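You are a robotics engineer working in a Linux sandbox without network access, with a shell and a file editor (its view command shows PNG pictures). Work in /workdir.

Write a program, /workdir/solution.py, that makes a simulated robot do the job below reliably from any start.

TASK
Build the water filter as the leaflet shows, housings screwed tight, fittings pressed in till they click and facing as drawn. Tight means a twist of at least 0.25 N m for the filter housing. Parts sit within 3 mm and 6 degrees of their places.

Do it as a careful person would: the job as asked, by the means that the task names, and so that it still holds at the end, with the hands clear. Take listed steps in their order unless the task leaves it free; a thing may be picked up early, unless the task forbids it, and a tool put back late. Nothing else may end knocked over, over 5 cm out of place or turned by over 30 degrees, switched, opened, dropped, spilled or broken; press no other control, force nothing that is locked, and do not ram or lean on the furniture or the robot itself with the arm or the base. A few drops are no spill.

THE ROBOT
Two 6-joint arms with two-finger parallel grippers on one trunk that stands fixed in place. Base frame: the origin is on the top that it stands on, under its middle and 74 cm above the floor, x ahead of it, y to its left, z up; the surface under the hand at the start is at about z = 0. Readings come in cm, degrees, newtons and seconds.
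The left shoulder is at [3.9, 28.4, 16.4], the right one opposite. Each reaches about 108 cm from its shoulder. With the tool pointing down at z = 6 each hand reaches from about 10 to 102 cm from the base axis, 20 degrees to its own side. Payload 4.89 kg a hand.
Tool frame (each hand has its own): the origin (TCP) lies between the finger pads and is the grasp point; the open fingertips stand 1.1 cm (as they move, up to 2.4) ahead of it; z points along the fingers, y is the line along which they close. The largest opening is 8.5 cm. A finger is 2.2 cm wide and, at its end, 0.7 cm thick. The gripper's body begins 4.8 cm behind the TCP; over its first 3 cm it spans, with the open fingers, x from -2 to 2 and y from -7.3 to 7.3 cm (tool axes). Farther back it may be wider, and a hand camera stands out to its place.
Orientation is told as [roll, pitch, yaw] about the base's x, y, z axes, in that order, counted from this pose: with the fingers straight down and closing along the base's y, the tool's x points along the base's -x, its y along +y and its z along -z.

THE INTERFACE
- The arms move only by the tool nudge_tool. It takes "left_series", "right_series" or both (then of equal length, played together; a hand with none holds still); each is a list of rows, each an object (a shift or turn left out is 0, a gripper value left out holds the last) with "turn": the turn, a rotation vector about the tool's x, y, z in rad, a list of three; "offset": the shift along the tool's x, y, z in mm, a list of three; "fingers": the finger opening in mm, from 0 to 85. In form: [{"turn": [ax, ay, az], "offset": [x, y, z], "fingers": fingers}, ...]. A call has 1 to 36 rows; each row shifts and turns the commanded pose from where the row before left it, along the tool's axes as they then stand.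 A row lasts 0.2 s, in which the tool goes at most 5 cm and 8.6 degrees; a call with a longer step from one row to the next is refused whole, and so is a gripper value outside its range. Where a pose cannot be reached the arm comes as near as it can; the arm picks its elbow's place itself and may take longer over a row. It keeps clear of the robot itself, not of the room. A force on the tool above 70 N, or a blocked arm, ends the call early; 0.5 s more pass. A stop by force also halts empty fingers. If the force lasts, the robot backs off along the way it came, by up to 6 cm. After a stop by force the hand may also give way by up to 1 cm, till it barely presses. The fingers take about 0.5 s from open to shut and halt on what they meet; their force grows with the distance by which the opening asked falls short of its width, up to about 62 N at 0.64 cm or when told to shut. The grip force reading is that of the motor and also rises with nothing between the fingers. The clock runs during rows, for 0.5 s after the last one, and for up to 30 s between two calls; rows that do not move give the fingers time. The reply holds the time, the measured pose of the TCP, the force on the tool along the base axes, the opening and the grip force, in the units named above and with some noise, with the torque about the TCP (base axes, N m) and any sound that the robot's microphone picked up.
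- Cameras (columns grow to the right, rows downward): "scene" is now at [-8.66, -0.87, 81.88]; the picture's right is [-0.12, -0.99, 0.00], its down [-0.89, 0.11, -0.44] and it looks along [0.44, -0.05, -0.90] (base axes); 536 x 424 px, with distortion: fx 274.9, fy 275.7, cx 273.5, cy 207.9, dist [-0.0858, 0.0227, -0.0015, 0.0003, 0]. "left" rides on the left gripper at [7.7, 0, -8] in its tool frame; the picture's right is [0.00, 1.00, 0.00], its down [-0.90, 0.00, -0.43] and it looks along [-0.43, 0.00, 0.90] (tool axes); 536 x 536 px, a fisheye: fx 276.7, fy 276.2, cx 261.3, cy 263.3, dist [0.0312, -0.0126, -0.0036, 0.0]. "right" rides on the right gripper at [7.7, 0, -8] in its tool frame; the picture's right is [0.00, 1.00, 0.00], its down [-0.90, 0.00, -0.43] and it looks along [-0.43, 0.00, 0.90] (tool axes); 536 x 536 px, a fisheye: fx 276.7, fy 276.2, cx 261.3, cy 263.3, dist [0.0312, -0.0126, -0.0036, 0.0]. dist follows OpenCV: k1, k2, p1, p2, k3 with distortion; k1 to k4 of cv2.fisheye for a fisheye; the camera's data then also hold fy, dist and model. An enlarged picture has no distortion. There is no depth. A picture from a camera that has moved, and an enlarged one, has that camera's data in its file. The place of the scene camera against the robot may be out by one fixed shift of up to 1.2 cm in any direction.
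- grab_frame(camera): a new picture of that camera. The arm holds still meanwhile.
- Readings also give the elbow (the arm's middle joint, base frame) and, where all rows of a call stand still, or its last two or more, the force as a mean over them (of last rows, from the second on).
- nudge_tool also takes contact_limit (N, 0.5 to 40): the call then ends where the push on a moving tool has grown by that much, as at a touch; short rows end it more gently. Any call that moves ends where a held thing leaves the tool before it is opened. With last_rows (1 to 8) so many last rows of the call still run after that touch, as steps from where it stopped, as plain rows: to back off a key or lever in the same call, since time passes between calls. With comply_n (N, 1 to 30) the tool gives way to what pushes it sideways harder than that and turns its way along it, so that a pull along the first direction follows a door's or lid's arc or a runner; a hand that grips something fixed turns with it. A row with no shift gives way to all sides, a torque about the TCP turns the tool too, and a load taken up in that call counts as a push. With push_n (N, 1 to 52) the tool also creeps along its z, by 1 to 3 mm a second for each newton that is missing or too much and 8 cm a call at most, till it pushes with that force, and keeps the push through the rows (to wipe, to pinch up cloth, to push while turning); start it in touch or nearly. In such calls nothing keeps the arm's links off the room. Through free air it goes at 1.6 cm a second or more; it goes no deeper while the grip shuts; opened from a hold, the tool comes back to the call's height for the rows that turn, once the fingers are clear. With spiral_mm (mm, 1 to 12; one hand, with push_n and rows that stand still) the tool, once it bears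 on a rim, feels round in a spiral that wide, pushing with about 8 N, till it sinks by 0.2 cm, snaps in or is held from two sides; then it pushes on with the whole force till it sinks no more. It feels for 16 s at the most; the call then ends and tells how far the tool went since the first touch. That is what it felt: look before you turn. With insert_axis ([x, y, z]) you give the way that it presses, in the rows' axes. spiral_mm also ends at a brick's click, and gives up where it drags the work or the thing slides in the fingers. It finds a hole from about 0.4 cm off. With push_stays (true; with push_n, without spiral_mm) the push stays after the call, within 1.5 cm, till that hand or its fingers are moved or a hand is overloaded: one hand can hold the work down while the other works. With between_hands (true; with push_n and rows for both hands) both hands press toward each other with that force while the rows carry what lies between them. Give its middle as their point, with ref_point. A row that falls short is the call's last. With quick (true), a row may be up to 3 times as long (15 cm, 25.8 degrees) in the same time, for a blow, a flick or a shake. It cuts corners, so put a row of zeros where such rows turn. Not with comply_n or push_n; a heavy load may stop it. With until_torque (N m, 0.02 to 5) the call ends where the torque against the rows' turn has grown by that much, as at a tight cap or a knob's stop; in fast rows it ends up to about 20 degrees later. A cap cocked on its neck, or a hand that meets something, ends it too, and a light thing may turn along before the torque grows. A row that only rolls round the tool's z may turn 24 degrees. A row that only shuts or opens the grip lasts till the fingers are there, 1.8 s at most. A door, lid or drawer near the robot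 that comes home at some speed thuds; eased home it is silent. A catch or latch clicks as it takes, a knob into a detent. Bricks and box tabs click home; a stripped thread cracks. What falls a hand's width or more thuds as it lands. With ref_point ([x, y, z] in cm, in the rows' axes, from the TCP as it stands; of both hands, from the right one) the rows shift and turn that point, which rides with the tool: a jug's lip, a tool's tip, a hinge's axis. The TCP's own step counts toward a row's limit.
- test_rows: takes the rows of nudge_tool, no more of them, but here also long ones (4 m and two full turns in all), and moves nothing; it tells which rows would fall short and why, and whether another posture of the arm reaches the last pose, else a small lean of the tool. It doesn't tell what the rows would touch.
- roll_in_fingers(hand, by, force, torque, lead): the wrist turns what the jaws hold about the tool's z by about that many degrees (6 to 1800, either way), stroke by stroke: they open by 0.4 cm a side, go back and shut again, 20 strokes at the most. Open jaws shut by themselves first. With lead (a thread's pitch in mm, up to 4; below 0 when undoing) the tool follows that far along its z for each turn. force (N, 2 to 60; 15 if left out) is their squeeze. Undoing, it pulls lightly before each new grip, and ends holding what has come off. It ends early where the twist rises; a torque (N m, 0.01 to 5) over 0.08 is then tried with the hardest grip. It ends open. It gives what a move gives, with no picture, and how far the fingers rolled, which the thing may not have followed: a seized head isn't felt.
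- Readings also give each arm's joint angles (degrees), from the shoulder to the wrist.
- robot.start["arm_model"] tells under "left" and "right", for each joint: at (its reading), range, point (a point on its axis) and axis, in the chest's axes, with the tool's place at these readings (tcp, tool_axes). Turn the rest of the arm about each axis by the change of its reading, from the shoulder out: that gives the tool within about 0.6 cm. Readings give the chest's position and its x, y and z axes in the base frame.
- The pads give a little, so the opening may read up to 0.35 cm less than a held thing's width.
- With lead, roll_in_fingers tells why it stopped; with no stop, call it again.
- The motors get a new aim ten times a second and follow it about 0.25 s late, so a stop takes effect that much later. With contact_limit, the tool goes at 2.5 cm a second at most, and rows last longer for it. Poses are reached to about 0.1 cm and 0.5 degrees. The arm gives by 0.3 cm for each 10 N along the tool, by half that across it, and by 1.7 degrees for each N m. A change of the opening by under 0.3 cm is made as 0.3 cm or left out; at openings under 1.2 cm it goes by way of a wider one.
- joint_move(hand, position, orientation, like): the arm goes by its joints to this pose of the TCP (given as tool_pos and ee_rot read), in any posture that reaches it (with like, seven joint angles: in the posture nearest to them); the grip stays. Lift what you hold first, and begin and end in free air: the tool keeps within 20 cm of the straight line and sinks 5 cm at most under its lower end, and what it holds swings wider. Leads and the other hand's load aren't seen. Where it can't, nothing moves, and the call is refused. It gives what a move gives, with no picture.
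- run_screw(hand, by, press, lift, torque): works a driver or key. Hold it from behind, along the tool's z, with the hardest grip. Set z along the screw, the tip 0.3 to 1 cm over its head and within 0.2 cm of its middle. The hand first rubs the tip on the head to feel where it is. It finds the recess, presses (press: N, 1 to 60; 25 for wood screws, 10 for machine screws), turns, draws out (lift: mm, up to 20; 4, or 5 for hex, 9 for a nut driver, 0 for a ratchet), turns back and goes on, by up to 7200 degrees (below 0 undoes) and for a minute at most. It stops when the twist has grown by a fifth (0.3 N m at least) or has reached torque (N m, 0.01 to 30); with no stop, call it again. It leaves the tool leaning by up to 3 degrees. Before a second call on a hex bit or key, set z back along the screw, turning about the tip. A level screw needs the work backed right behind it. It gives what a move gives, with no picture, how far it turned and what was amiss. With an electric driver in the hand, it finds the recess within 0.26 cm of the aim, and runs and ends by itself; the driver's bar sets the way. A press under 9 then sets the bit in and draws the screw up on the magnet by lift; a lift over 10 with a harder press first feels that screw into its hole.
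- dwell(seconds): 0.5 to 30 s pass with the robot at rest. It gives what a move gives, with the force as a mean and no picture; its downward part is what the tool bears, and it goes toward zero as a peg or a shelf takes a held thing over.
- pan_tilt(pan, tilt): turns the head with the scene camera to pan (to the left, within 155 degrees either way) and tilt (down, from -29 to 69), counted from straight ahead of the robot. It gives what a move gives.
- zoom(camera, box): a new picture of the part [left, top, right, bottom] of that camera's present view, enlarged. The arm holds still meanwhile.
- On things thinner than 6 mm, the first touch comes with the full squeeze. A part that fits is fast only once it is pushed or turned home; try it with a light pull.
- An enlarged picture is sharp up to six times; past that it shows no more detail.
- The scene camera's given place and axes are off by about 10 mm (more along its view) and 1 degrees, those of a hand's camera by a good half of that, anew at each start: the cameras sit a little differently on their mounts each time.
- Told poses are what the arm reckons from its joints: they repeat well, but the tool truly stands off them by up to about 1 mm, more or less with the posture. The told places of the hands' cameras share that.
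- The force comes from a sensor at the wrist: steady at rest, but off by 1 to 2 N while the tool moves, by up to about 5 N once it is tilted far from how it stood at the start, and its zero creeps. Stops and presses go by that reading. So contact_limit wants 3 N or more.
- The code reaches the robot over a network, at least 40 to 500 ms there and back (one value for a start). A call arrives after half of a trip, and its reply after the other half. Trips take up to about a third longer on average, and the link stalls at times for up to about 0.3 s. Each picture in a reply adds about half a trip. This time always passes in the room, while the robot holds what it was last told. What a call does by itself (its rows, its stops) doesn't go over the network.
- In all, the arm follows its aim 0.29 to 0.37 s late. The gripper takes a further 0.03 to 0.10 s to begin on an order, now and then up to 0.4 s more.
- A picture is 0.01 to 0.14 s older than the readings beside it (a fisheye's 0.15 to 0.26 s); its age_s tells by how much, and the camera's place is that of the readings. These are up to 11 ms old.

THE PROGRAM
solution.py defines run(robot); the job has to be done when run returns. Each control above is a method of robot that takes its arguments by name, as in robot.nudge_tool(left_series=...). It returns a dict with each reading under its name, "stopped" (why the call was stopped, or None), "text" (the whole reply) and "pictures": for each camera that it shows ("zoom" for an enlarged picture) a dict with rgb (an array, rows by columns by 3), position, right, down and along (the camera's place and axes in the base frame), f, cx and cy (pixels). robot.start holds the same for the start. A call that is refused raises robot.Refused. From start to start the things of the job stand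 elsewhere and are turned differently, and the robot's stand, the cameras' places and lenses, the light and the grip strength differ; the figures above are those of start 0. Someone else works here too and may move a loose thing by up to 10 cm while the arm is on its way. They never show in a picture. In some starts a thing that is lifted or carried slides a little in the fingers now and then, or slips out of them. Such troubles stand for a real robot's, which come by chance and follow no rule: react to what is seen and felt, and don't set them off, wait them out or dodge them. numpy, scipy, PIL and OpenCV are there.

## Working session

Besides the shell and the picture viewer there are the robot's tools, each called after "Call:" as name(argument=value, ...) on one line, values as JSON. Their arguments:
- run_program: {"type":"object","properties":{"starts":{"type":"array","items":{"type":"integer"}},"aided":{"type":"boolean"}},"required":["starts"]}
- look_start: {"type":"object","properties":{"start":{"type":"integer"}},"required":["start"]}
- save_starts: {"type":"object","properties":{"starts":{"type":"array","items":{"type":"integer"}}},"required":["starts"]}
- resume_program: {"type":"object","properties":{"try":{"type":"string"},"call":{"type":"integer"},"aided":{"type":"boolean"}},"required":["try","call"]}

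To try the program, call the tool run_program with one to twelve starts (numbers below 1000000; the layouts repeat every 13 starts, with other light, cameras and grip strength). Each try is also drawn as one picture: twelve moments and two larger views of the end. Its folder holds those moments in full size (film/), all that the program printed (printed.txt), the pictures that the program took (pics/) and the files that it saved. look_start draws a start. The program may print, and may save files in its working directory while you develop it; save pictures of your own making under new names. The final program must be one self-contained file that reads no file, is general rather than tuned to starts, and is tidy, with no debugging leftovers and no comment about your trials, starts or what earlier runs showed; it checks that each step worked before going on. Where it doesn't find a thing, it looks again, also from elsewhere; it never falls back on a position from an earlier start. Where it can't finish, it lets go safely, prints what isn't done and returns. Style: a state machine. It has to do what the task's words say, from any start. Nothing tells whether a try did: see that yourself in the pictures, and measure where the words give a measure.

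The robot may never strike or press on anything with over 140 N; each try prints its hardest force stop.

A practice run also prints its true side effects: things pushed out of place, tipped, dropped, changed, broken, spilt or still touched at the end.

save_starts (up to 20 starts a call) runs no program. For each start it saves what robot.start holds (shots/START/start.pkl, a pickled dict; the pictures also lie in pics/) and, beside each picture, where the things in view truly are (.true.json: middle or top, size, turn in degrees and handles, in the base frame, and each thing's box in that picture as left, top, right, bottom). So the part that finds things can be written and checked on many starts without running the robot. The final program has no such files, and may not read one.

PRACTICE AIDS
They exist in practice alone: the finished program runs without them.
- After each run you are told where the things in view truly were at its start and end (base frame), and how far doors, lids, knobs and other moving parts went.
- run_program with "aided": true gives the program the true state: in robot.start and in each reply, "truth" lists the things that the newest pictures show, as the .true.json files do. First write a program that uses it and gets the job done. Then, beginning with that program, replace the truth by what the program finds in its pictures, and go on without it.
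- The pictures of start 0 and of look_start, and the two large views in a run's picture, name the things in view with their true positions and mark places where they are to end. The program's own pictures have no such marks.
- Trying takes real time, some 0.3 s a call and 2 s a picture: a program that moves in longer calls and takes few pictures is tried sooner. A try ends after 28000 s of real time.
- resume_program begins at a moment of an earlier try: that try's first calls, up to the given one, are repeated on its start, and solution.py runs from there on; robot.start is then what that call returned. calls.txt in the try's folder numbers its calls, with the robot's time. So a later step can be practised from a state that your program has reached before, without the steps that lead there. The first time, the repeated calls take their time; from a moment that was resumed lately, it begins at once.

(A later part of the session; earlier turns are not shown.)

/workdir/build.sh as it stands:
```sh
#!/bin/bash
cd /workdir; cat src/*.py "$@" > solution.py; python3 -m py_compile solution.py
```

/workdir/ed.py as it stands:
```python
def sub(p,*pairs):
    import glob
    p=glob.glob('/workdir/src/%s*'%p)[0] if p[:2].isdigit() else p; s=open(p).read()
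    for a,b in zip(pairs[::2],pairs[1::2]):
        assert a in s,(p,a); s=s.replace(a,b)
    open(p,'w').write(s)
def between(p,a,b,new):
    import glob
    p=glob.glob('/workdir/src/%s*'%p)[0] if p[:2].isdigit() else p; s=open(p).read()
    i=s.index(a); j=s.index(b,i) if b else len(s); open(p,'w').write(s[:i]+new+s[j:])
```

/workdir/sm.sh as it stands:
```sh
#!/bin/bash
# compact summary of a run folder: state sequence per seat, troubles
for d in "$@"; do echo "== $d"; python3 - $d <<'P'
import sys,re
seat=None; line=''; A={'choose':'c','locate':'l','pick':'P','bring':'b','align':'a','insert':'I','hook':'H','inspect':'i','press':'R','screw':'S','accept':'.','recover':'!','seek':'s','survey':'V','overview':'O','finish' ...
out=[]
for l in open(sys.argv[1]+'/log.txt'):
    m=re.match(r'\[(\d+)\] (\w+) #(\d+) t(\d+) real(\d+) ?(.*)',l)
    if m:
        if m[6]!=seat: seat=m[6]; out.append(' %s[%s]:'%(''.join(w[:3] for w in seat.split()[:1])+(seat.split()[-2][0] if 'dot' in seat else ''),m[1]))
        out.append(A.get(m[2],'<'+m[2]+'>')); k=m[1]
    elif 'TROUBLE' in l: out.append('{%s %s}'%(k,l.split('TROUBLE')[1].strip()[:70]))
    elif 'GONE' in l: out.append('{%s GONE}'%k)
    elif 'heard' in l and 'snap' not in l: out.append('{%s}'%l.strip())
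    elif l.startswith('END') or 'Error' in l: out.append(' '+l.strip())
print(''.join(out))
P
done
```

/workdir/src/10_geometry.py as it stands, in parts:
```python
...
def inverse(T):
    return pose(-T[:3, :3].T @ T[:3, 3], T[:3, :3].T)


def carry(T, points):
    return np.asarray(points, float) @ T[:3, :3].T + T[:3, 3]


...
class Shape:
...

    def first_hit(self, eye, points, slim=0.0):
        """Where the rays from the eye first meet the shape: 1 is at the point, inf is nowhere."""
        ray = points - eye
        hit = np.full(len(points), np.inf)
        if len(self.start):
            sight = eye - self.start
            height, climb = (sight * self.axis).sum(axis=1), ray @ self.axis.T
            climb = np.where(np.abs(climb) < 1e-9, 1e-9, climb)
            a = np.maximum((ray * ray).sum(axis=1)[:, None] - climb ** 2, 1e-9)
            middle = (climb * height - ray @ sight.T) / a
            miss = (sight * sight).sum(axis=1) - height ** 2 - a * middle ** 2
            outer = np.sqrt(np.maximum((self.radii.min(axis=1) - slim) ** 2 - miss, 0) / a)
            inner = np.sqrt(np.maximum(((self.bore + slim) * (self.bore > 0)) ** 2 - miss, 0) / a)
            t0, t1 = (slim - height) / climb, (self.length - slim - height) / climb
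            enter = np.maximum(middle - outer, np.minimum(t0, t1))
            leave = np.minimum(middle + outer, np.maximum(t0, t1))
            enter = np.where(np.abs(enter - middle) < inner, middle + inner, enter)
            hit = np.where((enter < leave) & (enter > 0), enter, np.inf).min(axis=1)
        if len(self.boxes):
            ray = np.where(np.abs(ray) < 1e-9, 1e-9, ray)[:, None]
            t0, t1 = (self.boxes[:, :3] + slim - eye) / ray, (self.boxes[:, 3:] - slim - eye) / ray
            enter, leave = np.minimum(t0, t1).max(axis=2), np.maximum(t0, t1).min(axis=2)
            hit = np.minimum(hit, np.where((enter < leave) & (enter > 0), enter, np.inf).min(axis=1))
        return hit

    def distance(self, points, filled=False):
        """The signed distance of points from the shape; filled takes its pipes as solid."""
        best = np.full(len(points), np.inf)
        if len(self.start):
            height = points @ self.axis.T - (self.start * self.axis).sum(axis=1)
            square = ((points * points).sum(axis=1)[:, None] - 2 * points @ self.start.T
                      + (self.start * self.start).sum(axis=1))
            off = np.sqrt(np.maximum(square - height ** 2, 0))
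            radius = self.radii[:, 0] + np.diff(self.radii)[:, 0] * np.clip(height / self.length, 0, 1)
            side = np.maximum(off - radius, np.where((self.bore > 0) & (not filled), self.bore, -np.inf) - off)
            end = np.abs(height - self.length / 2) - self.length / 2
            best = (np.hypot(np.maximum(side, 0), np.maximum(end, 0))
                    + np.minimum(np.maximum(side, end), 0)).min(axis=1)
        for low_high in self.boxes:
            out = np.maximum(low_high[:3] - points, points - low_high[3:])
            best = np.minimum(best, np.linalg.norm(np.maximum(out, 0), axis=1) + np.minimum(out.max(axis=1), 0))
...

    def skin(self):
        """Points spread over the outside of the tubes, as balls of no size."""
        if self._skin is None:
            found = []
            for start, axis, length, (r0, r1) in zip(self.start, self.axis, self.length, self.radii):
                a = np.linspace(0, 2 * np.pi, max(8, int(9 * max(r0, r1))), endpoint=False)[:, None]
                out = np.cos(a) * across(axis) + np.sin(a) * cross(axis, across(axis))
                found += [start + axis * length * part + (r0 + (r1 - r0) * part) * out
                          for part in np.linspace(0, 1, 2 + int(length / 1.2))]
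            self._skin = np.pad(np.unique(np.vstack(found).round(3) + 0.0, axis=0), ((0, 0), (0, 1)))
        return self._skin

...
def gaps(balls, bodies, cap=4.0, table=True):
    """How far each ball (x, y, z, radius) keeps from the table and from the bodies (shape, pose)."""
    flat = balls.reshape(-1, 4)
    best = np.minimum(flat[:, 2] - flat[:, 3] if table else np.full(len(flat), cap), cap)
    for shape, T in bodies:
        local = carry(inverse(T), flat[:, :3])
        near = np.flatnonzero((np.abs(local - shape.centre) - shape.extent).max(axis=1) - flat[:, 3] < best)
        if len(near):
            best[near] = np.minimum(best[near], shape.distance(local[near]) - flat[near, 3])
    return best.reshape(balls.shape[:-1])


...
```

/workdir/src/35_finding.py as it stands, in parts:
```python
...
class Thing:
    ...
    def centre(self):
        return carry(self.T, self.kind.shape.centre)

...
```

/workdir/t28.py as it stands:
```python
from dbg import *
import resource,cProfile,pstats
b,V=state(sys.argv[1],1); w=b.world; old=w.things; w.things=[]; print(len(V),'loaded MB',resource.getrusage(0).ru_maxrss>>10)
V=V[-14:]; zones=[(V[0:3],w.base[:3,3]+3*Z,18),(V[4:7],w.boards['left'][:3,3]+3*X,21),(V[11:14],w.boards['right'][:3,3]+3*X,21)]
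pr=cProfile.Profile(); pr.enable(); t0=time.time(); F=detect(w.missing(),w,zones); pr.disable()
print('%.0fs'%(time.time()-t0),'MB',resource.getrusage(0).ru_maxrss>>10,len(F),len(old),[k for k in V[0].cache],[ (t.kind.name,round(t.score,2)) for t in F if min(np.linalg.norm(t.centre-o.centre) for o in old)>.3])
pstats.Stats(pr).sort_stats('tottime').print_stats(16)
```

```bash
cd /workdir && python3 - <<'E'
from ed import *
between('10','    def first_hit(','    def skin(','''    def first_hit(self, eye, points, slim=0.0):
        """Where the rays from the eye first meet the shape: 1 is at the point, inf is nowhere."""
        ray = (points - eye).T.copy()
        hit = np.full(len(points), np.inf)
        if len(self.start):
            sight, bore = eye - self.start, self.bore[:, None]
            height, climb = (sight * self.axis).sum(axis=1, keepdims=True), self.axis @ ray + 1e-9
            a = np.maximum((ray * ray).sum(axis=0) - climb ** 2, 1e-9)
            middle = (climb * height - sight @ ray) / a
            miss = (sight * sight).sum(axis=1, keepdims=True) - height ** 2 - a * middle ** 2
            outer = np.sqrt(np.maximum((self.radii.min(axis=1, keepdims=True) - slim) ** 2 - miss, 0) / a)
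            inner = np.sqrt(np.maximum(((bore + slim) * (bore > 0)) ** 2 - miss, 0) / a)
            t0, t1 = (slim - height) / climb, (self.length[:, None] - slim - height) / climb
            enter = np.maximum(middle - outer, np.minimum(t0, t1))
            leave = np.minimum(middle + outer, np.maximum(t0, t1))
            enter = np.where(np.abs(enter - middle) < inner, middle + inner, enter)
            hit = np.where((enter < leave) & (enter > 0), enter, np.inf).min(axis=0)
        if len(self.boxes):
            ray += 1e-9
            t0, t1 = (self.boxes[:, :3] + slim - eye)[..., None] / ray, (self.boxes[:, 3:] - slim - eye)[..., None] / ray
            enter, leave = np.minimum(t0, t1).max(axis=1), np.maximum(t0, t1).min(axis=1)
            hit = np.minimum(hit, np.where((enter < leave) & (enter > 0), enter, np.inf).min(axis=0))
        return hit

    def distance(self, points, filled=False):
        """The signed distance of points from the shape; filled takes its pipes as solid."""
        best, points = np.full(len(points), np.inf), points.T.copy()
        if len(self.start):
            length, bore, r0, r1 = self.length[:, None], self.bore[:, None], self.radii[:, :1], self.radii[:, 1:]
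            height = self.axis @ points - (self.start * self.axis).sum(axis=1, keepdims=True)
            square = (points * points).sum(axis=0) - 2 * self.start @ points + (self.start ** 2).sum(axis=1, keepdims=True)
            off = np.sqrt(np.maximum(square - height ** 2, 0))
            radius = r0 + (r1 - r0) * np.clip(height / length, 0, 1)
            side = np.maximum(off - radius, np.where((bore > 0) & (not filled), bore, -np.inf) - off)
            end = np.abs(height - length / 2) - length / 2
            best = (np.sqrt(np.maximum(side, 0) ** 2 + np.maximum(end, 0) ** 2)
                    + np.minimum(np.maximum(side, end), 0)).min(axis=0)
        for low_high in self.boxes[..., None]:
            out = np.maximum(low_high[:3] - points, points - low_high[3:])
            best = np.minimum(best, np.linalg.norm(np.maximum(out, 0), axis=0) + np.minimum(out.max(axis=0), 0))
        return best

''')
sub('10','''    flat = balls.reshape(-1, 4)
    best = np.minimum(flat[:, 2] - flat[:, 3] if table else np.full(len(flat), cap), cap)
    for shape, T in bodies:
        local = carry(inverse(T), flat[:, :3])
        near = np.flatnonzero((np.abs(local - shape.centre) - shape.extent).max(axis=1) - flat[:, 3] < best)
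        if len(near):
            best[near] = np.minimum(best[near], shape.distance(local[near]) - flat[near, 3])
''','''    centres, radii = balls.reshape(-1, 4).T[:3].copy(), balls[..., 3].ravel()
    best = np.minimum(centres[2] - radii if table else np.full(len(radii), cap), cap)
    for shape, T in bodies:
        local = T[:3, :3].T @ (centres - T[:3, 3:])
        near = np.flatnonzero((np.abs(local - shape.centre[:, None]) - shape.extent[:, None]).max(axis=0) - radii < best)
        if len(near):
            best[near] = np.minimum(best[near], shape.distance(local[:, near].T) - radii[near])
''')
E
./build.sh && python3 t28.py 028_start2 && cat t12.py && time python3 t12.py 13 | tail -30
```

```text
14 loaded MB 161
86s MB 340 17 17 ['robot', 'red', 3.0, 'white', 3.5, 'black', 'green', 'blue', 'clear', 'any', 'brass', 2.5, 'bluish', 'metal', 2.0] []
         17787395 function calls in 85.835 seconds

   Ordered by: internal time
   List reduced from 294 to 16 due to restriction <16>

   ncalls  tottime  percall  cumtime  percall filename:lineno(function)
   181801   13.108    0.000   16.391    0.000 /workdir/src/10_geometry.py:177(first_hit)
       30   11.372    0.379   54.545    1.818 /workdir/src/30_vision.py:249(search)
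       90   10.078    0.112   13.031    0.145 /workdir/src/30_vision.py:90(edge_planes)
  1502964    8.244    0.000    8.244    0.000 {method 'reduce' of 'numpy.ufunc' objects}
   133956    6.602    0.000    9.048    0.000 /workdir/src/30_vision.py:135(<genexpr>)
    44652    6.059    0.000   16.453    0.000 /workdir/src/30_vision.py:130(indices)
   547264    2.917    0.000    3.031    0.000 /workdir/src/10_geometry.py:74(carry)
    34956    2.679    0.000    5.740    0.000 /workdir/src/10_geometry.py:160(contour)
    14394    2.369    0.000    7.492    0.001 /workdir/src/30_vision.py:165(match)
   326524    1.377    0.000    2.774    0.000 /workdir/src/10_geometry.py:70(inverse)
    43316    1.316    0.000    1.316    0.000 {remap}
   314793    1.177    0.000    1.177    0.000 {method 'astype' of 'numpy.ndarray' objects}
   108161    1.025    0.000    2.627    0.000 /workdir/src/30_vision.py:69(project)
   219893    0.978    0.000    1.664    0.000 /workdir/src/10_geometry.py:6(unit)
    57424    0.782    0.000    2.099    0.000 /workdir/src/30_vision.py:185(<genexpr>)


# offline: simulate the whole assembly with the planner
from pv import *
def show_move(m): 
    P=m.source@m.grasp.G; Q=m.seat.frame(m.hand.world)@m.target@m.grasp.G
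    return '%s c%.1f %d/%d z%.1f w%.1f>%s'%(m.hand.side[0],m.cost,180-tilt(P),180-tilt(Q),m.grasp.G[2,3],m.grasp.width,m.seat.name if m.seat.support!='base' else '')
for s in [int(a) for a in sys.argv[1:]]:
    st,V,w,H=ready(s); w.things=things(s); hands=list(H.values())
    for h in H.values(): park(h)
    print('==',s,s%13,flush=True)
    for seat in assembly():
        t0=time.time(); line=''; worst=0; n=0
        for attempt in range(4):
            free=w.loose(seat.kind)
            if not free: line+=' none'; break
            best=None
            for t in free:
                pl=Planner(hands,t,[seat]); m=pl.first_move(best[0].cost if best else 9); n+=len(pl.worked)
                if m: best=m,t
            if not best:
                t=free[0]; m=Planner(hands,t,[seat],askew_grasps(w,t)).first_move(); best=m and (m,t); line+=' ASKEW'
            if not best: line+=' STUCK'; worst=9; t.T=w.base@seat.T; t.seat=seat; break
            m,t=best; worst=max(worst,m.cost); line+=' [%d] '%tilt(t.T)+show_move(m); t.T=m.seat.frame(w)@m.target
            if m.seat is seat: t.seat=seat; break
        if worst>2.9 or time.time()-t0>8: print('  %-8s %.0fs n%d%s'%(seat.kind.name[:8],time.time()-t0,n,line),flush=True)
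== 13 0
  gauge    2s n672 [90] r c5.7 4/0 z3.0 w6.1>table [90] l c3.1 45/45 z5.3 w3.8>
  elbow    3s n612 [91] r c6.1 4/0 z2.1 w4.2>table [90] r c4.2 45/45 z4.1 w4.1>holder [0] r c1.5 0/0 z4.5 w2.0>
real	0m9.902s
user	0m9.128s
sys	0m0.086s
```

Call:
run_program(starts=[53,57,58,59,60,61,62], aided=true)

```text
start 53: the program ran to its end; ended at 1568 s after 949 calls; force stops 0; side effects: none; picture: runs/030_start53/film.png
truly, at the start (base frame, cm): water filter base middle [31.8, -1.1, 2.5], turned -142.0 degrees; red gasket middle [29.2, 36.3, 2.1], turned -90.0 degrees; white filter cartridge middle [44.5, 28.5, 5.3], turned -90.0 degrees; blue cartridge plug middle [36.8, 36.3, 2.4], turned -90.0 degrees; red gasket middle [29.2, 28.5, 2.1], turned -90.0 degrees; black filter cartridge middle [44.8, 23.1, 5.3], turned -48.0 degrees; blue cartridge plug middle [50.9, 32.5, 1.2], turned -146.0 degrees; red gasket middle [29.2, 20.7, 2.1], turned -90.0 degrees; green filter cartridge middle [42.3, 37.7, 5.3], turned 35.0 degrees; blue cartridge plug middle [36.8, 20.7, 2.4], turned -90.0 degrees; spout collar middle [29.0, -42.6, 2.3], turned -83.0 degrees; filter housing middle [43.5, -27.3, 3.7], turned -108.0 degrees; filter housing middle [41.4, -35.7, 3.7], turned -172.0 degrees; filter housing middle [48.6, -45.2, 3.6], turned -83.0 degrees; inlet elbow middle [48.2, -33.9, 1.9], turned 75.0 degrees; pressure gauge middle [31.1, -37.6, 1.9], turned -127.0 degrees
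truly, at the end (base frame, cm): water filter base middle [31.7, -1.2, 2.5], turned -142.0 degrees; red gasket middle [25.1, -6.6, 3.4], turned -97.0 degrees; white filter cartridge middle [38.4, 4.1, 7.5], turned -104.0 degrees; blue cartridge plug middle [38.4, 4.1, 12.1], turned -98.0 degrees; red gasket middle [38.4, 4.0, 3.4], turned -96.0 degrees; black filter cartridge middle [31.7, -1.3, 7.5], turned -47.0 degrees; blue cartridge plug middle [25.1, -6.6, 12.1], turned -142.0 degrees; red gasket middle [31.8, -1.3, 3.5], turned -97.0 degrees; green filter cartridge middle [25.1, -6.5, 7.5], turned 27.0 degrees; blue cartridge plug middle [31.8, -1.3, 12.1], turned -96.0 degrees; spout collar middle [21.7, -11.6, 3.7], turned -90.0 degrees; filter housing middle [25.0, -6.5, 8.7], turned -4.0 degrees; filter housing middle [31.7, -1.2, 8.7], turned 51.0 degrees; filter housing middle [38.4, 4.0, 8.7], turned -14.0 degrees; inlet elbow middle [42.3, 10.2, 5.5], turned -142.0 degrees; pressure gauge middle [44.4, 5.7, 6.4], turned 37.0 degrees
The filter is built.
END todo 0 troubles 0 real 2009

start 57: the program ran to its end; ended at 2152 s after 1062 calls; force stops 0; side effects: none; picture: runs/030_start57/film.png
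truly, at the start (base frame, cm): water filter base middle [32.2, -5.8, 2.5], turned -160.0 degrees; red gasket middle [29.1, 34.4, 2.1], turned -85.0 degrees; white filter cartridge middle [45.9, 24.8, 5.3], turned -49.0 degrees; blue cartridge plug middle [36.7, 35.1, 2.4], turned -85.0 degrees; red gasket middle [29.7, 26.7, 2.1], turned -85.0 degrees; black filter cartridge middle [45.5, 16.5, 5.3], turned -109.0 degrees; blue cartridge plug middle [43.5, 36.8, 2.2], turned -84.0 degrees; red gasket middle [30.4, 18.9, 2.1], turned -85.0 degrees; green filter cartridge middle [48.6, 36.6, 5.3], turned 84.0 degrees; blue cartridge plug middle [37.9, 19.5, 2.4], turned -85.0 degrees; spout collar middle [29.8, -42.5, 2.3], turned -93.0 degrees; filter housing middle [46.1, -27.3, 6.0], turned -93.0 degrees; filter housing middle [48.4, -35.4, 3.7], turned 42.0 degrees; filter housing middle [44.2, -45.9, 3.7], turned 92.0 degrees; inlet elbow middle [32.2, -27.7, 1.9], turned 96.0 degrees; pressure gauge middle [32.6, -35.4, 1.9], turned -8.0 degrees
truly, at the end (base frame, cm): water filter base middle [32.2, -5.9, 2.5], turned -160.0 degrees; red gasket middle [24.2, -8.9, 3.4], turned -78.0 degrees; white filter cartridge middle [40.2, -3.0, 7.5], turned -43.0 degrees; blue cartridge plug middle [32.3, -5.9, 12.1], turned -74.0 degrees; red gasket middle [40.2, -3.0, 3.5], turned -77.0 degrees; black filter cartridge middle [32.2, -5.9, 7.5], turned -112.0 degrees; blue cartridge plug middle [40.2, -3.0, 12.1], turned -94.0 degrees; red gasket middle [32.2, -5.9, 3.4], turned -83.0 degrees; green filter cartridge middle [24.2, -8.8, 7.5], turned 91.0 degrees; blue cartridge plug middle [24.2, -8.8, 12.1], turned -79.0 degrees; spout collar middle [19.5, -12.7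, 3.7], turned -95.0 degrees; filter housing middle [40.2, -2.9, 8.7], turned -91.0 degrees; filter housing middle [32.2, -5.9, 8.7], turned -72.0 degrees; filter housing middle [24.2, -8.8, 8.7], turned -107.0 degrees; inlet elbow middle [45.7, 1.7, 5.5], turned -159.0 degrees; pressure gauge middle [46.4, -3.2, 6.4], turned -159.0 degrees
Not done: spout
END todo 1 troubles 5 real 2752

start 58: the program ran to its end; ended at 2173 s after 1073 calls; force stops 0; side effects: none; picture: runs/030_start58/film.png
truly, at the start (base frame, cm): water filter base middle [25.2, -6.2, 2.5], turned 161.0 degrees; red gasket middle [25.2, 36.7, 2.1], turned -89.0 degrees; white filter cartridge middle [39.3, 28.0, 5.3], turned 20.0 degrees; blue cartridge plug middle [34.4, 40.5, 2.2], turned 94.0 degrees; red gasket middle [25.4, 28.9, 2.1], turned -89.0 degrees; black filter cartridge middle [38.3, 21.4, 5.3], turned -119.0 degrees; blue cartridge plug middle [33.0, 29.1, 2.4], turned -89.0 degrees; red gasket middle [25.5, 21.1, 2.1], turned -89.0 degrees; green filter cartridge middle [33.7, 34.3, 5.3], turned 78.0 degrees; blue cartridge plug middle [32.1, 24.2, 2.2], turned -77.0 degrees; filter housing middle [32.7, -45.4, 3.7], turned -32.0 degrees; filter housing middle [38.0, -26.9, 3.7], turned 129.0 degrees; filter housing middle [43.2, -43.3, 3.7], turned 173.0 degrees; inlet elbow middle [39.5, -34.3, 1.9], turned -47.0 degrees; pressure gauge middle [27.0, -26.9, 1.9], turned 174.0 degrees; filter spout middle [31.1, -31.5, 9.6], turned -94.0 degrees
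truly, at the end (base frame, cm): water filter base middle [25.0, -6.2, 2.5], turned 161.0 degrees; red gasket middle [17.0, -3.3, 3.4], turned -94.0 degrees; white filter cartridge middle [33.1, -8.9, 7.5], turned 20.0 degrees; blue cartridge plug middle [17.0, -3.4, 12.1], turned 42.0 degrees; red gasket middle [33.1, -9.0, 3.4], turned -74.0 degrees; black filter cartridge middle [25.1, -6.1, 7.5], turned -124.0 degrees; blue cartridge plug middle [33.1, -8.9, 12.1], turned -94.0 degrees; red gasket middle [25.0, -6.2, 3.5], turned -94.0 degrees; green filter cartridge middle [17.0, -3.4, 7.5], turned 33.0 degrees; blue cartridge plug middle [25.1, -6.2, 12.1], turned -78.0 degrees; spout collar middle [10.9, -3.4, 3.7], turned 26.0 degrees; filter housing middle [25.0, -6.2, 8.7], turned 78.0 degrees; filter housing middle [17.0, -3.4, 8.7], turned -113.0 degrees; filter housing middle [33.0, -8.9, 8.7], turned 65.0 degrees; inlet elbow middle [40.3, -8.9, 5.5], turned 161.0 degrees; pressure gauge middle [37.7, -13.1, 6.4], turned 162.0 degrees
END todo 1 troubles 9 real 2732

start 59: the program ran to its end; ended at 1245 s after 770 calls; force stops 0; side effects: none; picture: runs/030_start59/film.png
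truly, at the start (base frame, cm): water filter base middle [25.7, -0.1, 2.5], turned -179.0 degrees; red gasket middle [29.2, 36.3, 2.1], turned -90.0 degrees; white filter cartridge middle [43.9, 16.6, 5.3], turned -32.0 degrees; blue cartridge plug middle [38.7, 30.3, 2.2], turned -80.0 degrees; red gasket middle [29.2, 28.5, 2.1], turned -90.0 degrees; black filter cartridge middle [45.5, 23.0, 5.3], turned 46.0 degrees; blue cartridge plug middle [50.2, 39.9, 1.2], turned -160.0 degrees; red gasket middle [29.2, 20.7, 2.1], turned -90.0 degrees; green filter cartridge middle [46.9, 29.5, 5.3], turned -104.0 degrees; blue cartridge plug middle [35.6, 14.1, 1.2], turned 159.0 degrees; spout collar middle [29.5, -43.3, 2.3], turned -89.0 degrees; filter housing middle [46.4, -25.8, 3.7], turned -82.0 degrees; filter housing middle [45.0, -35.5, 6.0], turned -89.0 degrees; filter housing middle [48.4, -43.6, 3.7], turned 59.0 degrees; inlet elbow middle [29.4, -27.5, 1.9], turned 110.0 degrees; pressure gauge middle [40.0, -37.9, 1.9], turned -88.0 degrees
truly, at the end (base frame, cm): water filter base middle [25.6, -0.1, 2.5], turned -179.0 degrees; red gasket middle [17.1, -0.3, 3.5], turned -88.0 degrees; white filter cartridge middle [34.1, 0.1, 7.5], turned -32.0 degrees; blue cartridge plug middle [34.2, 0.1, 12.1], turned -84.0 degrees; red gasket middle [34.2, 0.0, 3.4], turned -89.0 degrees; black filter cartridge middle [25.6, 0.0, 7.5], turned 48.0 degrees; blue cartridge plug middle [25.6, 0.0, 12.1], turned -162.0 degrees; red gasket middle [25.7, -0.2, 3.4], turned -89.0 degrees; green filter cartridge middle [17.0, -0.2, 7.5], turned -103.0 degrees; blue cartridge plug middle [17.0, -0.1, 12.1], turned 89.0 degrees; spout collar middle [29.5, -43.3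, 2.3], turned -89.0 degrees; filter housing middle [25.6, -0.1, 8.7], turned 99.0 degrees; filter housing middle [34.1, 0.1, 8.7], turned -94.0 degrees; filter housing middle [40.7, -13.2, 2.7], turned 130.0 degrees; inlet elbow middle [29.5, -27.5, 1.9], turned 110.0 degrees; pressure gauge middle [40.0, -37.9, 1.9], turned -88.0 degrees
Not done: housing at the green dot, gauge, elbow, knob, collar, spout
END todo 6 troubles 1 real 1676

start 60: the program ran to its end; ended at 432 s after 269 calls; force stops 1, the hardest at 70 N; side effects: none; picture: runs/030_start60/film.png
truly, at the start (base frame, cm): water filter base middle [31.3, 5.3, 2.5], turned 19.0 degrees; red gasket middle [29.9, 45.6, 2.1], turned -88.0 degrees; white filter cartridge middle [49.2, 48.5, 5.3], turned 2.0 degrees; blue cartridge plug middle [37.2, 47.7, 2.2], turned -133.0 degrees; red gasket middle [30.2, 37.9, 2.1], turned -88.0 degrees; black filter cartridge middle [47.4, 20.8, 1.7], turned 3.0 degrees; blue cartridge plug middle [36.9, 36.6, 2.2], turned -34.0 degrees; red gasket middle [30.6, 30.1, 2.1], turned -88.0 degrees; green filter cartridge middle [42.7, 43.2, 5.3], turned -169.0 degrees; blue cartridge plug middle [42.6, 35.2, 2.2], turned -84.0 degrees; spout collar middle [29.1, -33.0, 2.3], turned -87.0 degrees; filter housing middle [47.7, -2.7, 2.7], turned -132.0 degrees; filter housing middle [44.3, -24.6, 6.0], turned -87.0 degrees; filter housing middle [46.7, -36.2, 3.7], turned -96.0 degrees; inlet elbow middle [31.0, -17.3, 1.9], turned -64.0 degrees; pressure gauge middle [29.0, -22.8, 1.9], turned 68.0 degrees
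truly, at the end (base frame, cm): water filter base middle [31.3, 5.4, 2.5], turned 19.0 degrees; red gasket middle [29.9, 45.6, 2.1], turned -88.0 degrees; white filter cartridge middle [49.2, 48.5, 5.3], turned 2.0 degrees; blue cartridge plug middle [37.2, 47.7, 2.2], turned -133.0 degrees; red gasket middle [30.2, 37.9, 2.1], turned -88.0 degrees; black filter cartridge middle [47.4, 20.8, 1.7], turned 3.0 degrees; blue cartridge plug middle [36.9, 36.6, 2.2], turned -34.0 degrees; red gasket middle [23.5, 2.4, 4.7], turned -84.0 degrees; green filter cartridge middle [42.7, 43.2, 5.3], turned -169.0 degrees; blue cartridge plug middle [42.6, 35.2, 2.2], turned -84.0 degrees; spout collar middle [29.1, -33.0, 2.3], turned -87.0 degrees; filter housing middle [47.7, -2.7, 2.7], turned -132.0 degrees; filter housing middle [44.3, -24.6, 6.0], turned -87.0 degrees; filter housing middle [46.7, -36.2, 3.7], turned -96.0 degrees; inlet elbow middle [31.0, -17.3, 1.9], turned -64.0 degrees; pressure gauge middle [29.0, -22.8, 1.9], turned 68.0 degrees
Not done: gasket at the white dot, gasket at the black dot, gasket at the green dot, white cartridge at the white dot, black cartridge at the black dot, green cartridge at the green dot, plug at the white dot, plug at the black dot, plug at the green dot, housing at the white dot, housing at the black dot, housing at the green dot, gauge, elbow, knob, collar, spout
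END todo 17 troubles 0 real 703

start 61: the program ran to its end; ended at 2167 s after 1100 calls; force stops 0; side effects: none; picture: runs/030_start61/film.png
truly, at the start (base frame, cm): water filter base middle [26.2, -2.7, 2.5], turned -39.0 degrees; red gasket middle [29.2, 36.3, 2.1], turned -90.0 degrees; white filter cartridge middle [47.8, 27.6, 5.3], turned -91.0 degrees; blue cartridge plug middle [39.3, 30.7, 2.2], turned 174.0 degrees; red gasket middle [29.2, 28.5, 2.1], turned -90.0 degrees; black filter cartridge middle [43.1, 19.5, 5.3], turned -101.0 degrees; blue cartridge plug middle [36.8, 25.7, 2.2], turned -21.0 degrees; red gasket middle [29.2, 20.7, 2.1], turned -90.0 degrees; green filter cartridge middle [44.0, 40.2, 5.3], turned -168.0 degrees; blue cartridge plug middle [50.2, 34.5, 1.2], turned -28.0 degrees; spout collar middle [29.2, -43.0, 2.3], turned -90.0 degrees; filter housing middle [43.7, -25.1, 3.7], turned -14.0 degrees; filter housing middle [47.8, -33.4, 3.7], turned -173.0 degrees; filter housing middle [47.5, -44.2, 3.7], turned 29.0 degrees; inlet elbow middle [33.8, -23.0, 1.4], turned 111.0 degrees; pressure gauge middle [40.9, -44.5, 1.9], turned 8.0 degrees
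truly, at the end (base frame, cm): water filter base middle [25.9, -3.0, 2.5], turned -37.0 degrees; red gasket middle [32.7, -8.0, 3.4], turned -84.0 degrees; white filter cartridge middle [19.2, 2.2, 7.5], turned -93.0 degrees; blue cartridge plug middle [19.3, 2.2, 12.1], turned 178.0 degrees; red gasket middle [19.2, 2.1, 3.4], turned -85.0 degrees; black filter cartridge middle [26.0, -2.9, 7.5], turned -94.0 degrees; blue cartridge plug middle [26.0, -2.9, 12.1], turned -12.0 degrees; red gasket middle [26.0, -3.0, 3.5], turned -82.0 degrees; green filter cartridge middle [32.7, -8.0, 7.5], turned -158.0 degrees; blue cartridge plug middle [32.7, -8.0, 12.1], turned -23.0 degrees; spout collar middle [29.3, -43.2, 2.3], turned -90.0 degrees; filter housing middle [25.9, -3.0, 8.7], turned 66.0 degrees; filter housing middle [32.7, -8.1, 8.7], turned -58.0 degrees; filter housing middle [19.2, 2.2, 8.7], turned -164.0 degrees; inlet elbow middle [12.3, 4.4, 5.6], turned -39.0 degrees; pressure gauge middle [16.0, 7.6, 6.4], turned 144.0 degrees
Not done: elbow, knob, collar, spout
END todo 4 troubles 1 real 2920

start 62: the program ran to its end; ended at 1539 s after 940 calls; force stops 0; side effects: none; picture: runs/030_start62/film.png
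truly, at the start (base frame, cm): water filter base middle [32.0, -1.6, 2.5], turned -20.0 degrees; red gasket middle [29.5, 33.2, 2.1], turned -91.0 degrees; white filter cartridge middle [44.7, 25.3, 5.3], turned -91.0 degrees; blue cartridge plug middle [39.7, 37.1, 2.2], turned -42.0 degrees; red gasket middle [29.4, 25.4, 2.1], turned -91.0 degrees; black filter cartridge middle [41.7, 7.0, 1.7], turned -177.0 degrees; blue cartridge plug middle [50.3, 28.2, 1.2], turned 92.0 degrees; red gasket middle [29.3, 17.6, 2.1], turned -91.0 degrees; green filter cartridge middle [38.4, 19.8, 5.3], turned -102.0 degrees; blue cartridge plug middle [50.4, 36.4, 1.2], turned -168.0 degrees; spout collar middle [32.4, -46.7, 2.3], turned -89.0 degrees; filter housing middle [44.3, -29.4, 3.7], turned -88.0 degrees; filter housing middle [47.8, -38.9, 6.0], turned -89.0 degrees; filter housing middle [53.9, -49.4, 3.4], turned 1.0 degrees; inlet elbow middle [35.4, -32.9, 1.9], turned -159.0 degrees; pressure gauge middle [33.0, -27.9, 1.9], turned 90.0 degrees
truly, at the end (base frame, cm): water filter base middle [31.9, -1.6, 2.5], turned -20.0 degrees; red gasket middle [39.9, -4.5, 3.4], turned -94.0 degrees; white filter cartridge middle [23.9, 1.3, 7.5], turned -96.0 degrees; blue cartridge plug middle [31.8, -1.5, 12.1], turned -30.0 degrees; red gasket middle [31.9, -1.6, 3.4], turned -108.0 degrees; black filter cartridge middle [31.9, -1.5, 7.5], turned 131.0 degrees; blue cartridge plug middle [24.0, 1.3, 12.1], turned 92.0 degrees; red gasket middle [23.9, 1.2, 3.4], turned -97.0 degrees; green filter cartridge middle [39.9, -4.4, 7.5], turned -109.0 degrees; blue cartridge plug middle [39.9, -4.5, 12.1], turned -164.0 degrees; spout collar middle [46.0, -4.5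, 3.7], turned 26.0 degrees; filter housing middle [31.9, -1.6, 8.7], turned -92.0 degrees; filter housing middle [23.9, 1.3, 8.7], turned -99.0 degrees; filter housing middle [39.9, -4.4, 8.7], turned -131.0 degrees; inlet elbow middle [16.6, 1.3, 5.5], turned -20.0 degrees; pressure gauge middle [19.2, 5.5, 6.4], turned -20.0 degrees
The filter is built.
END todo 0 troubles 1 real 2052
```

```bash
cd /workdir; ./sm.sh runs/030_start*; awk 'NR%8==0' /tmp/mem.log
```

```text
== runs/030_start53
 gasw[0]:OVsclPbaHriRi. gasb[14]:clPbaHriRi. gasg[25]:clPbaHriRi. whiw[36]:clPbaIri. blab[45]:clPbaIri. greg[54]:clPbaIri. pluw[63]:clPbaIuri. plub[73]:clPbaIuri. plug[83]:clPbaIuri. houw[93]:clPbaIriS. houb[103]:clPbaIrclPbaIriS. houg[120]:clPbaIrclPbaIriS. gau[137]:clPbaIrclPbaIrclPbaIuri. elb[161]:clPbaIrclPbaIrclPbaIuri. kno[185]:clPbaIuri. col[195]:clPbaIri. spo[204]:clPbaIuri. [214]:cF END todo 0 troubles 0 t1568 real2009
== runs/030_start57
 gasw[0]:OVsclPbaHriRi. gasb[14]:clPbaHriRi. gasg[25]:clPbaHriRi. whiw[36]:clPbaIri. blab[45]:clPbaIri. greg[54]:clPbaIri. pluw[63]:clPbaIuri. plub[73]:clPbaIuri. plug[83]:clPbaIuriPuri. houw[97]:clPbaIriS. houb[107]:clPbaIriS. houg[117]:clPbaIriS. gau[127]:clPbaIrclPbaIuri. elb[144]:clPbaIrclPbaIrclPbaIuri. kno[168]:clPbaIuri. col[178]:clPbaIri. spo[187]:clPbaIuriP{196 the part is no longer where it was}!ilP{200 there is no way to take the part}!clssclPb{heard thud #922}{209 the move ended early: stopped in row 5 (right hand): the held thing le}!ssclP{215 there is no way to take the part}!clssclPbaIrclPbaIuriP{237 the part is no longer where it was}!ilsscF END todo 1 troubles 5 t2151 real2752
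== runs/030_start58
 gasw[0]:OVsclPbaHriRi. gasb[14]:clPbaHriRi. gasg[25]:clPbaHriRi. whiw[36]:clPbaIri. blab[45]:clPbaIri. greg[54]:clPbaIri. pluw[63]:clPbaIuri. plub[73]:clPbaIuri. plug[83]:clPbaIuri. houw[93]:clPba{97 the part met something on its way down}!ba{100 the part met something on its way down}!clPbaIriS. houb[112]:clPba{116 the part met something on its way down}!ba{119 the part met something on its way down}!clPbaIriS. houg[131]:clPbaIriS. gau[141]:clPbaIrclPbaIuri. elb[158]:clPbaIrclPbaIrclPbaIrclPbaIuri. kno[189]:clPbaIuri. col[199]:clPbaIri. spo[208]:clPbaIuriP{217 the fingers did not shut on the part as planned}!ilP{221 there is no way to take the part}!clP{225 there is no way to take the part}!clP{229 there is no way to take the part}!clP{233 there is no way to take the part} END todo 1 troubles 9 t2172 real2732
== runs/030_start59
 gasw[0]:OV{1 the left camera could not be calibrated}!OVsclPbaHriRi. gasb[17]:clPbaHriRi. gasg[28]:clPbaHriRi. whiw[39]:clPbaIri. blab[48]:clPbaIri. greg[57]:clPbaIri. pluw[66]:clPbaIuri. plub[76]:clPbaIuri. plug[86]:clPbaIrclPbaIuri. houw[103]:clPbaIriS. houb[113]:clPbaIriS. houg[123]:clPbbbbbbbbbbbbbbbbF END todo 6 troubles 1 t1245 real1676
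== runs/030_start60
 gasw[0]:OVsclPbaHriRiRiRiRiRiRiRiRiRiRiRiRiRiRiRiF END todo 17 troubles 0 t432 real703
== runs/030_start61
 gasw[0]:OVsclPbaHriRi. gasb[14]:clPbaHriRi. gasg[25]:clPbaHriRi. whiw[36]:clPbaIri. blab[45]:clPbaIri. greg[54]:clPbaIri. pluw[63]:clPbaIuri. plub[73]:clPbaIuri. plug[83]:clPbaIuri. houw[93]:clPbaIriS. houb[103]:clPbaIriS. houg[113]:clPbaIriS. gau[123]:clPbaIrclPbaIuri. elb[140]:clP{142 the fingers did not shut on the part as planned}!clPbaIrclPbaIrclPbaIuriPurilPbaIrclPbaIuriPurilPbaIuriPurilPbaIuriPurilPbaIuriPurilPbaIuriF END todo 4 troubles 1 t2167 real2920
== runs/030_start62
 gasw[0]:OVsclP{5 the fingers did not shut on the part as planned}!clPbaHriRi. gasb[18]:clPbaHriRi. gasg[29]:clPbaHriRi. whiw[40]:clPbaIriPuri. blab[53]:clPbaIri. greg[62]:clPbaIri. pluw[71]:clPbaIuri. plub[81]:clPbaIuri. plug[91]:clPbaIuriPuri. houw[105]:clPbaIriS. houb[115]:clPbaIriS. houg[125]:clPbaIriS. gau[135]:clPbaIrclPbaIuri. elb[152]:clPbaIrclPbaIrclPbaIuri. kno[176]:clPbaIuri. col[186]:clPbaIri. spo[195]:clPbaIuri. [205]:cF END todo 0 troubles 1 t1539 real2052
22:49:37 Mem: 3984 2428 1432 13 349 1556 9.74 6.92 5.67 10/160 26052
22:57:38 Mem: 3984 1803 1924 13 487 2181 0.48 2.16 3.85 2/158 26117
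23:05:38 Mem: 3984 1815 1967 13 434 2169 0.16 0.75 2.47 2/159 26168
23:13:38 Mem: 3984 1613 2154 13 450 2371 0.36 0.58 1.68 3/155 26232
23:21:38 Mem: 3984 1111 2684 13 423 2873 0.70 0.65 1.24 2/143 26307
23:29:38 Mem: 3984 618 3256 13 345 3365 0.41 0.53 0.93 2/135 26371
```

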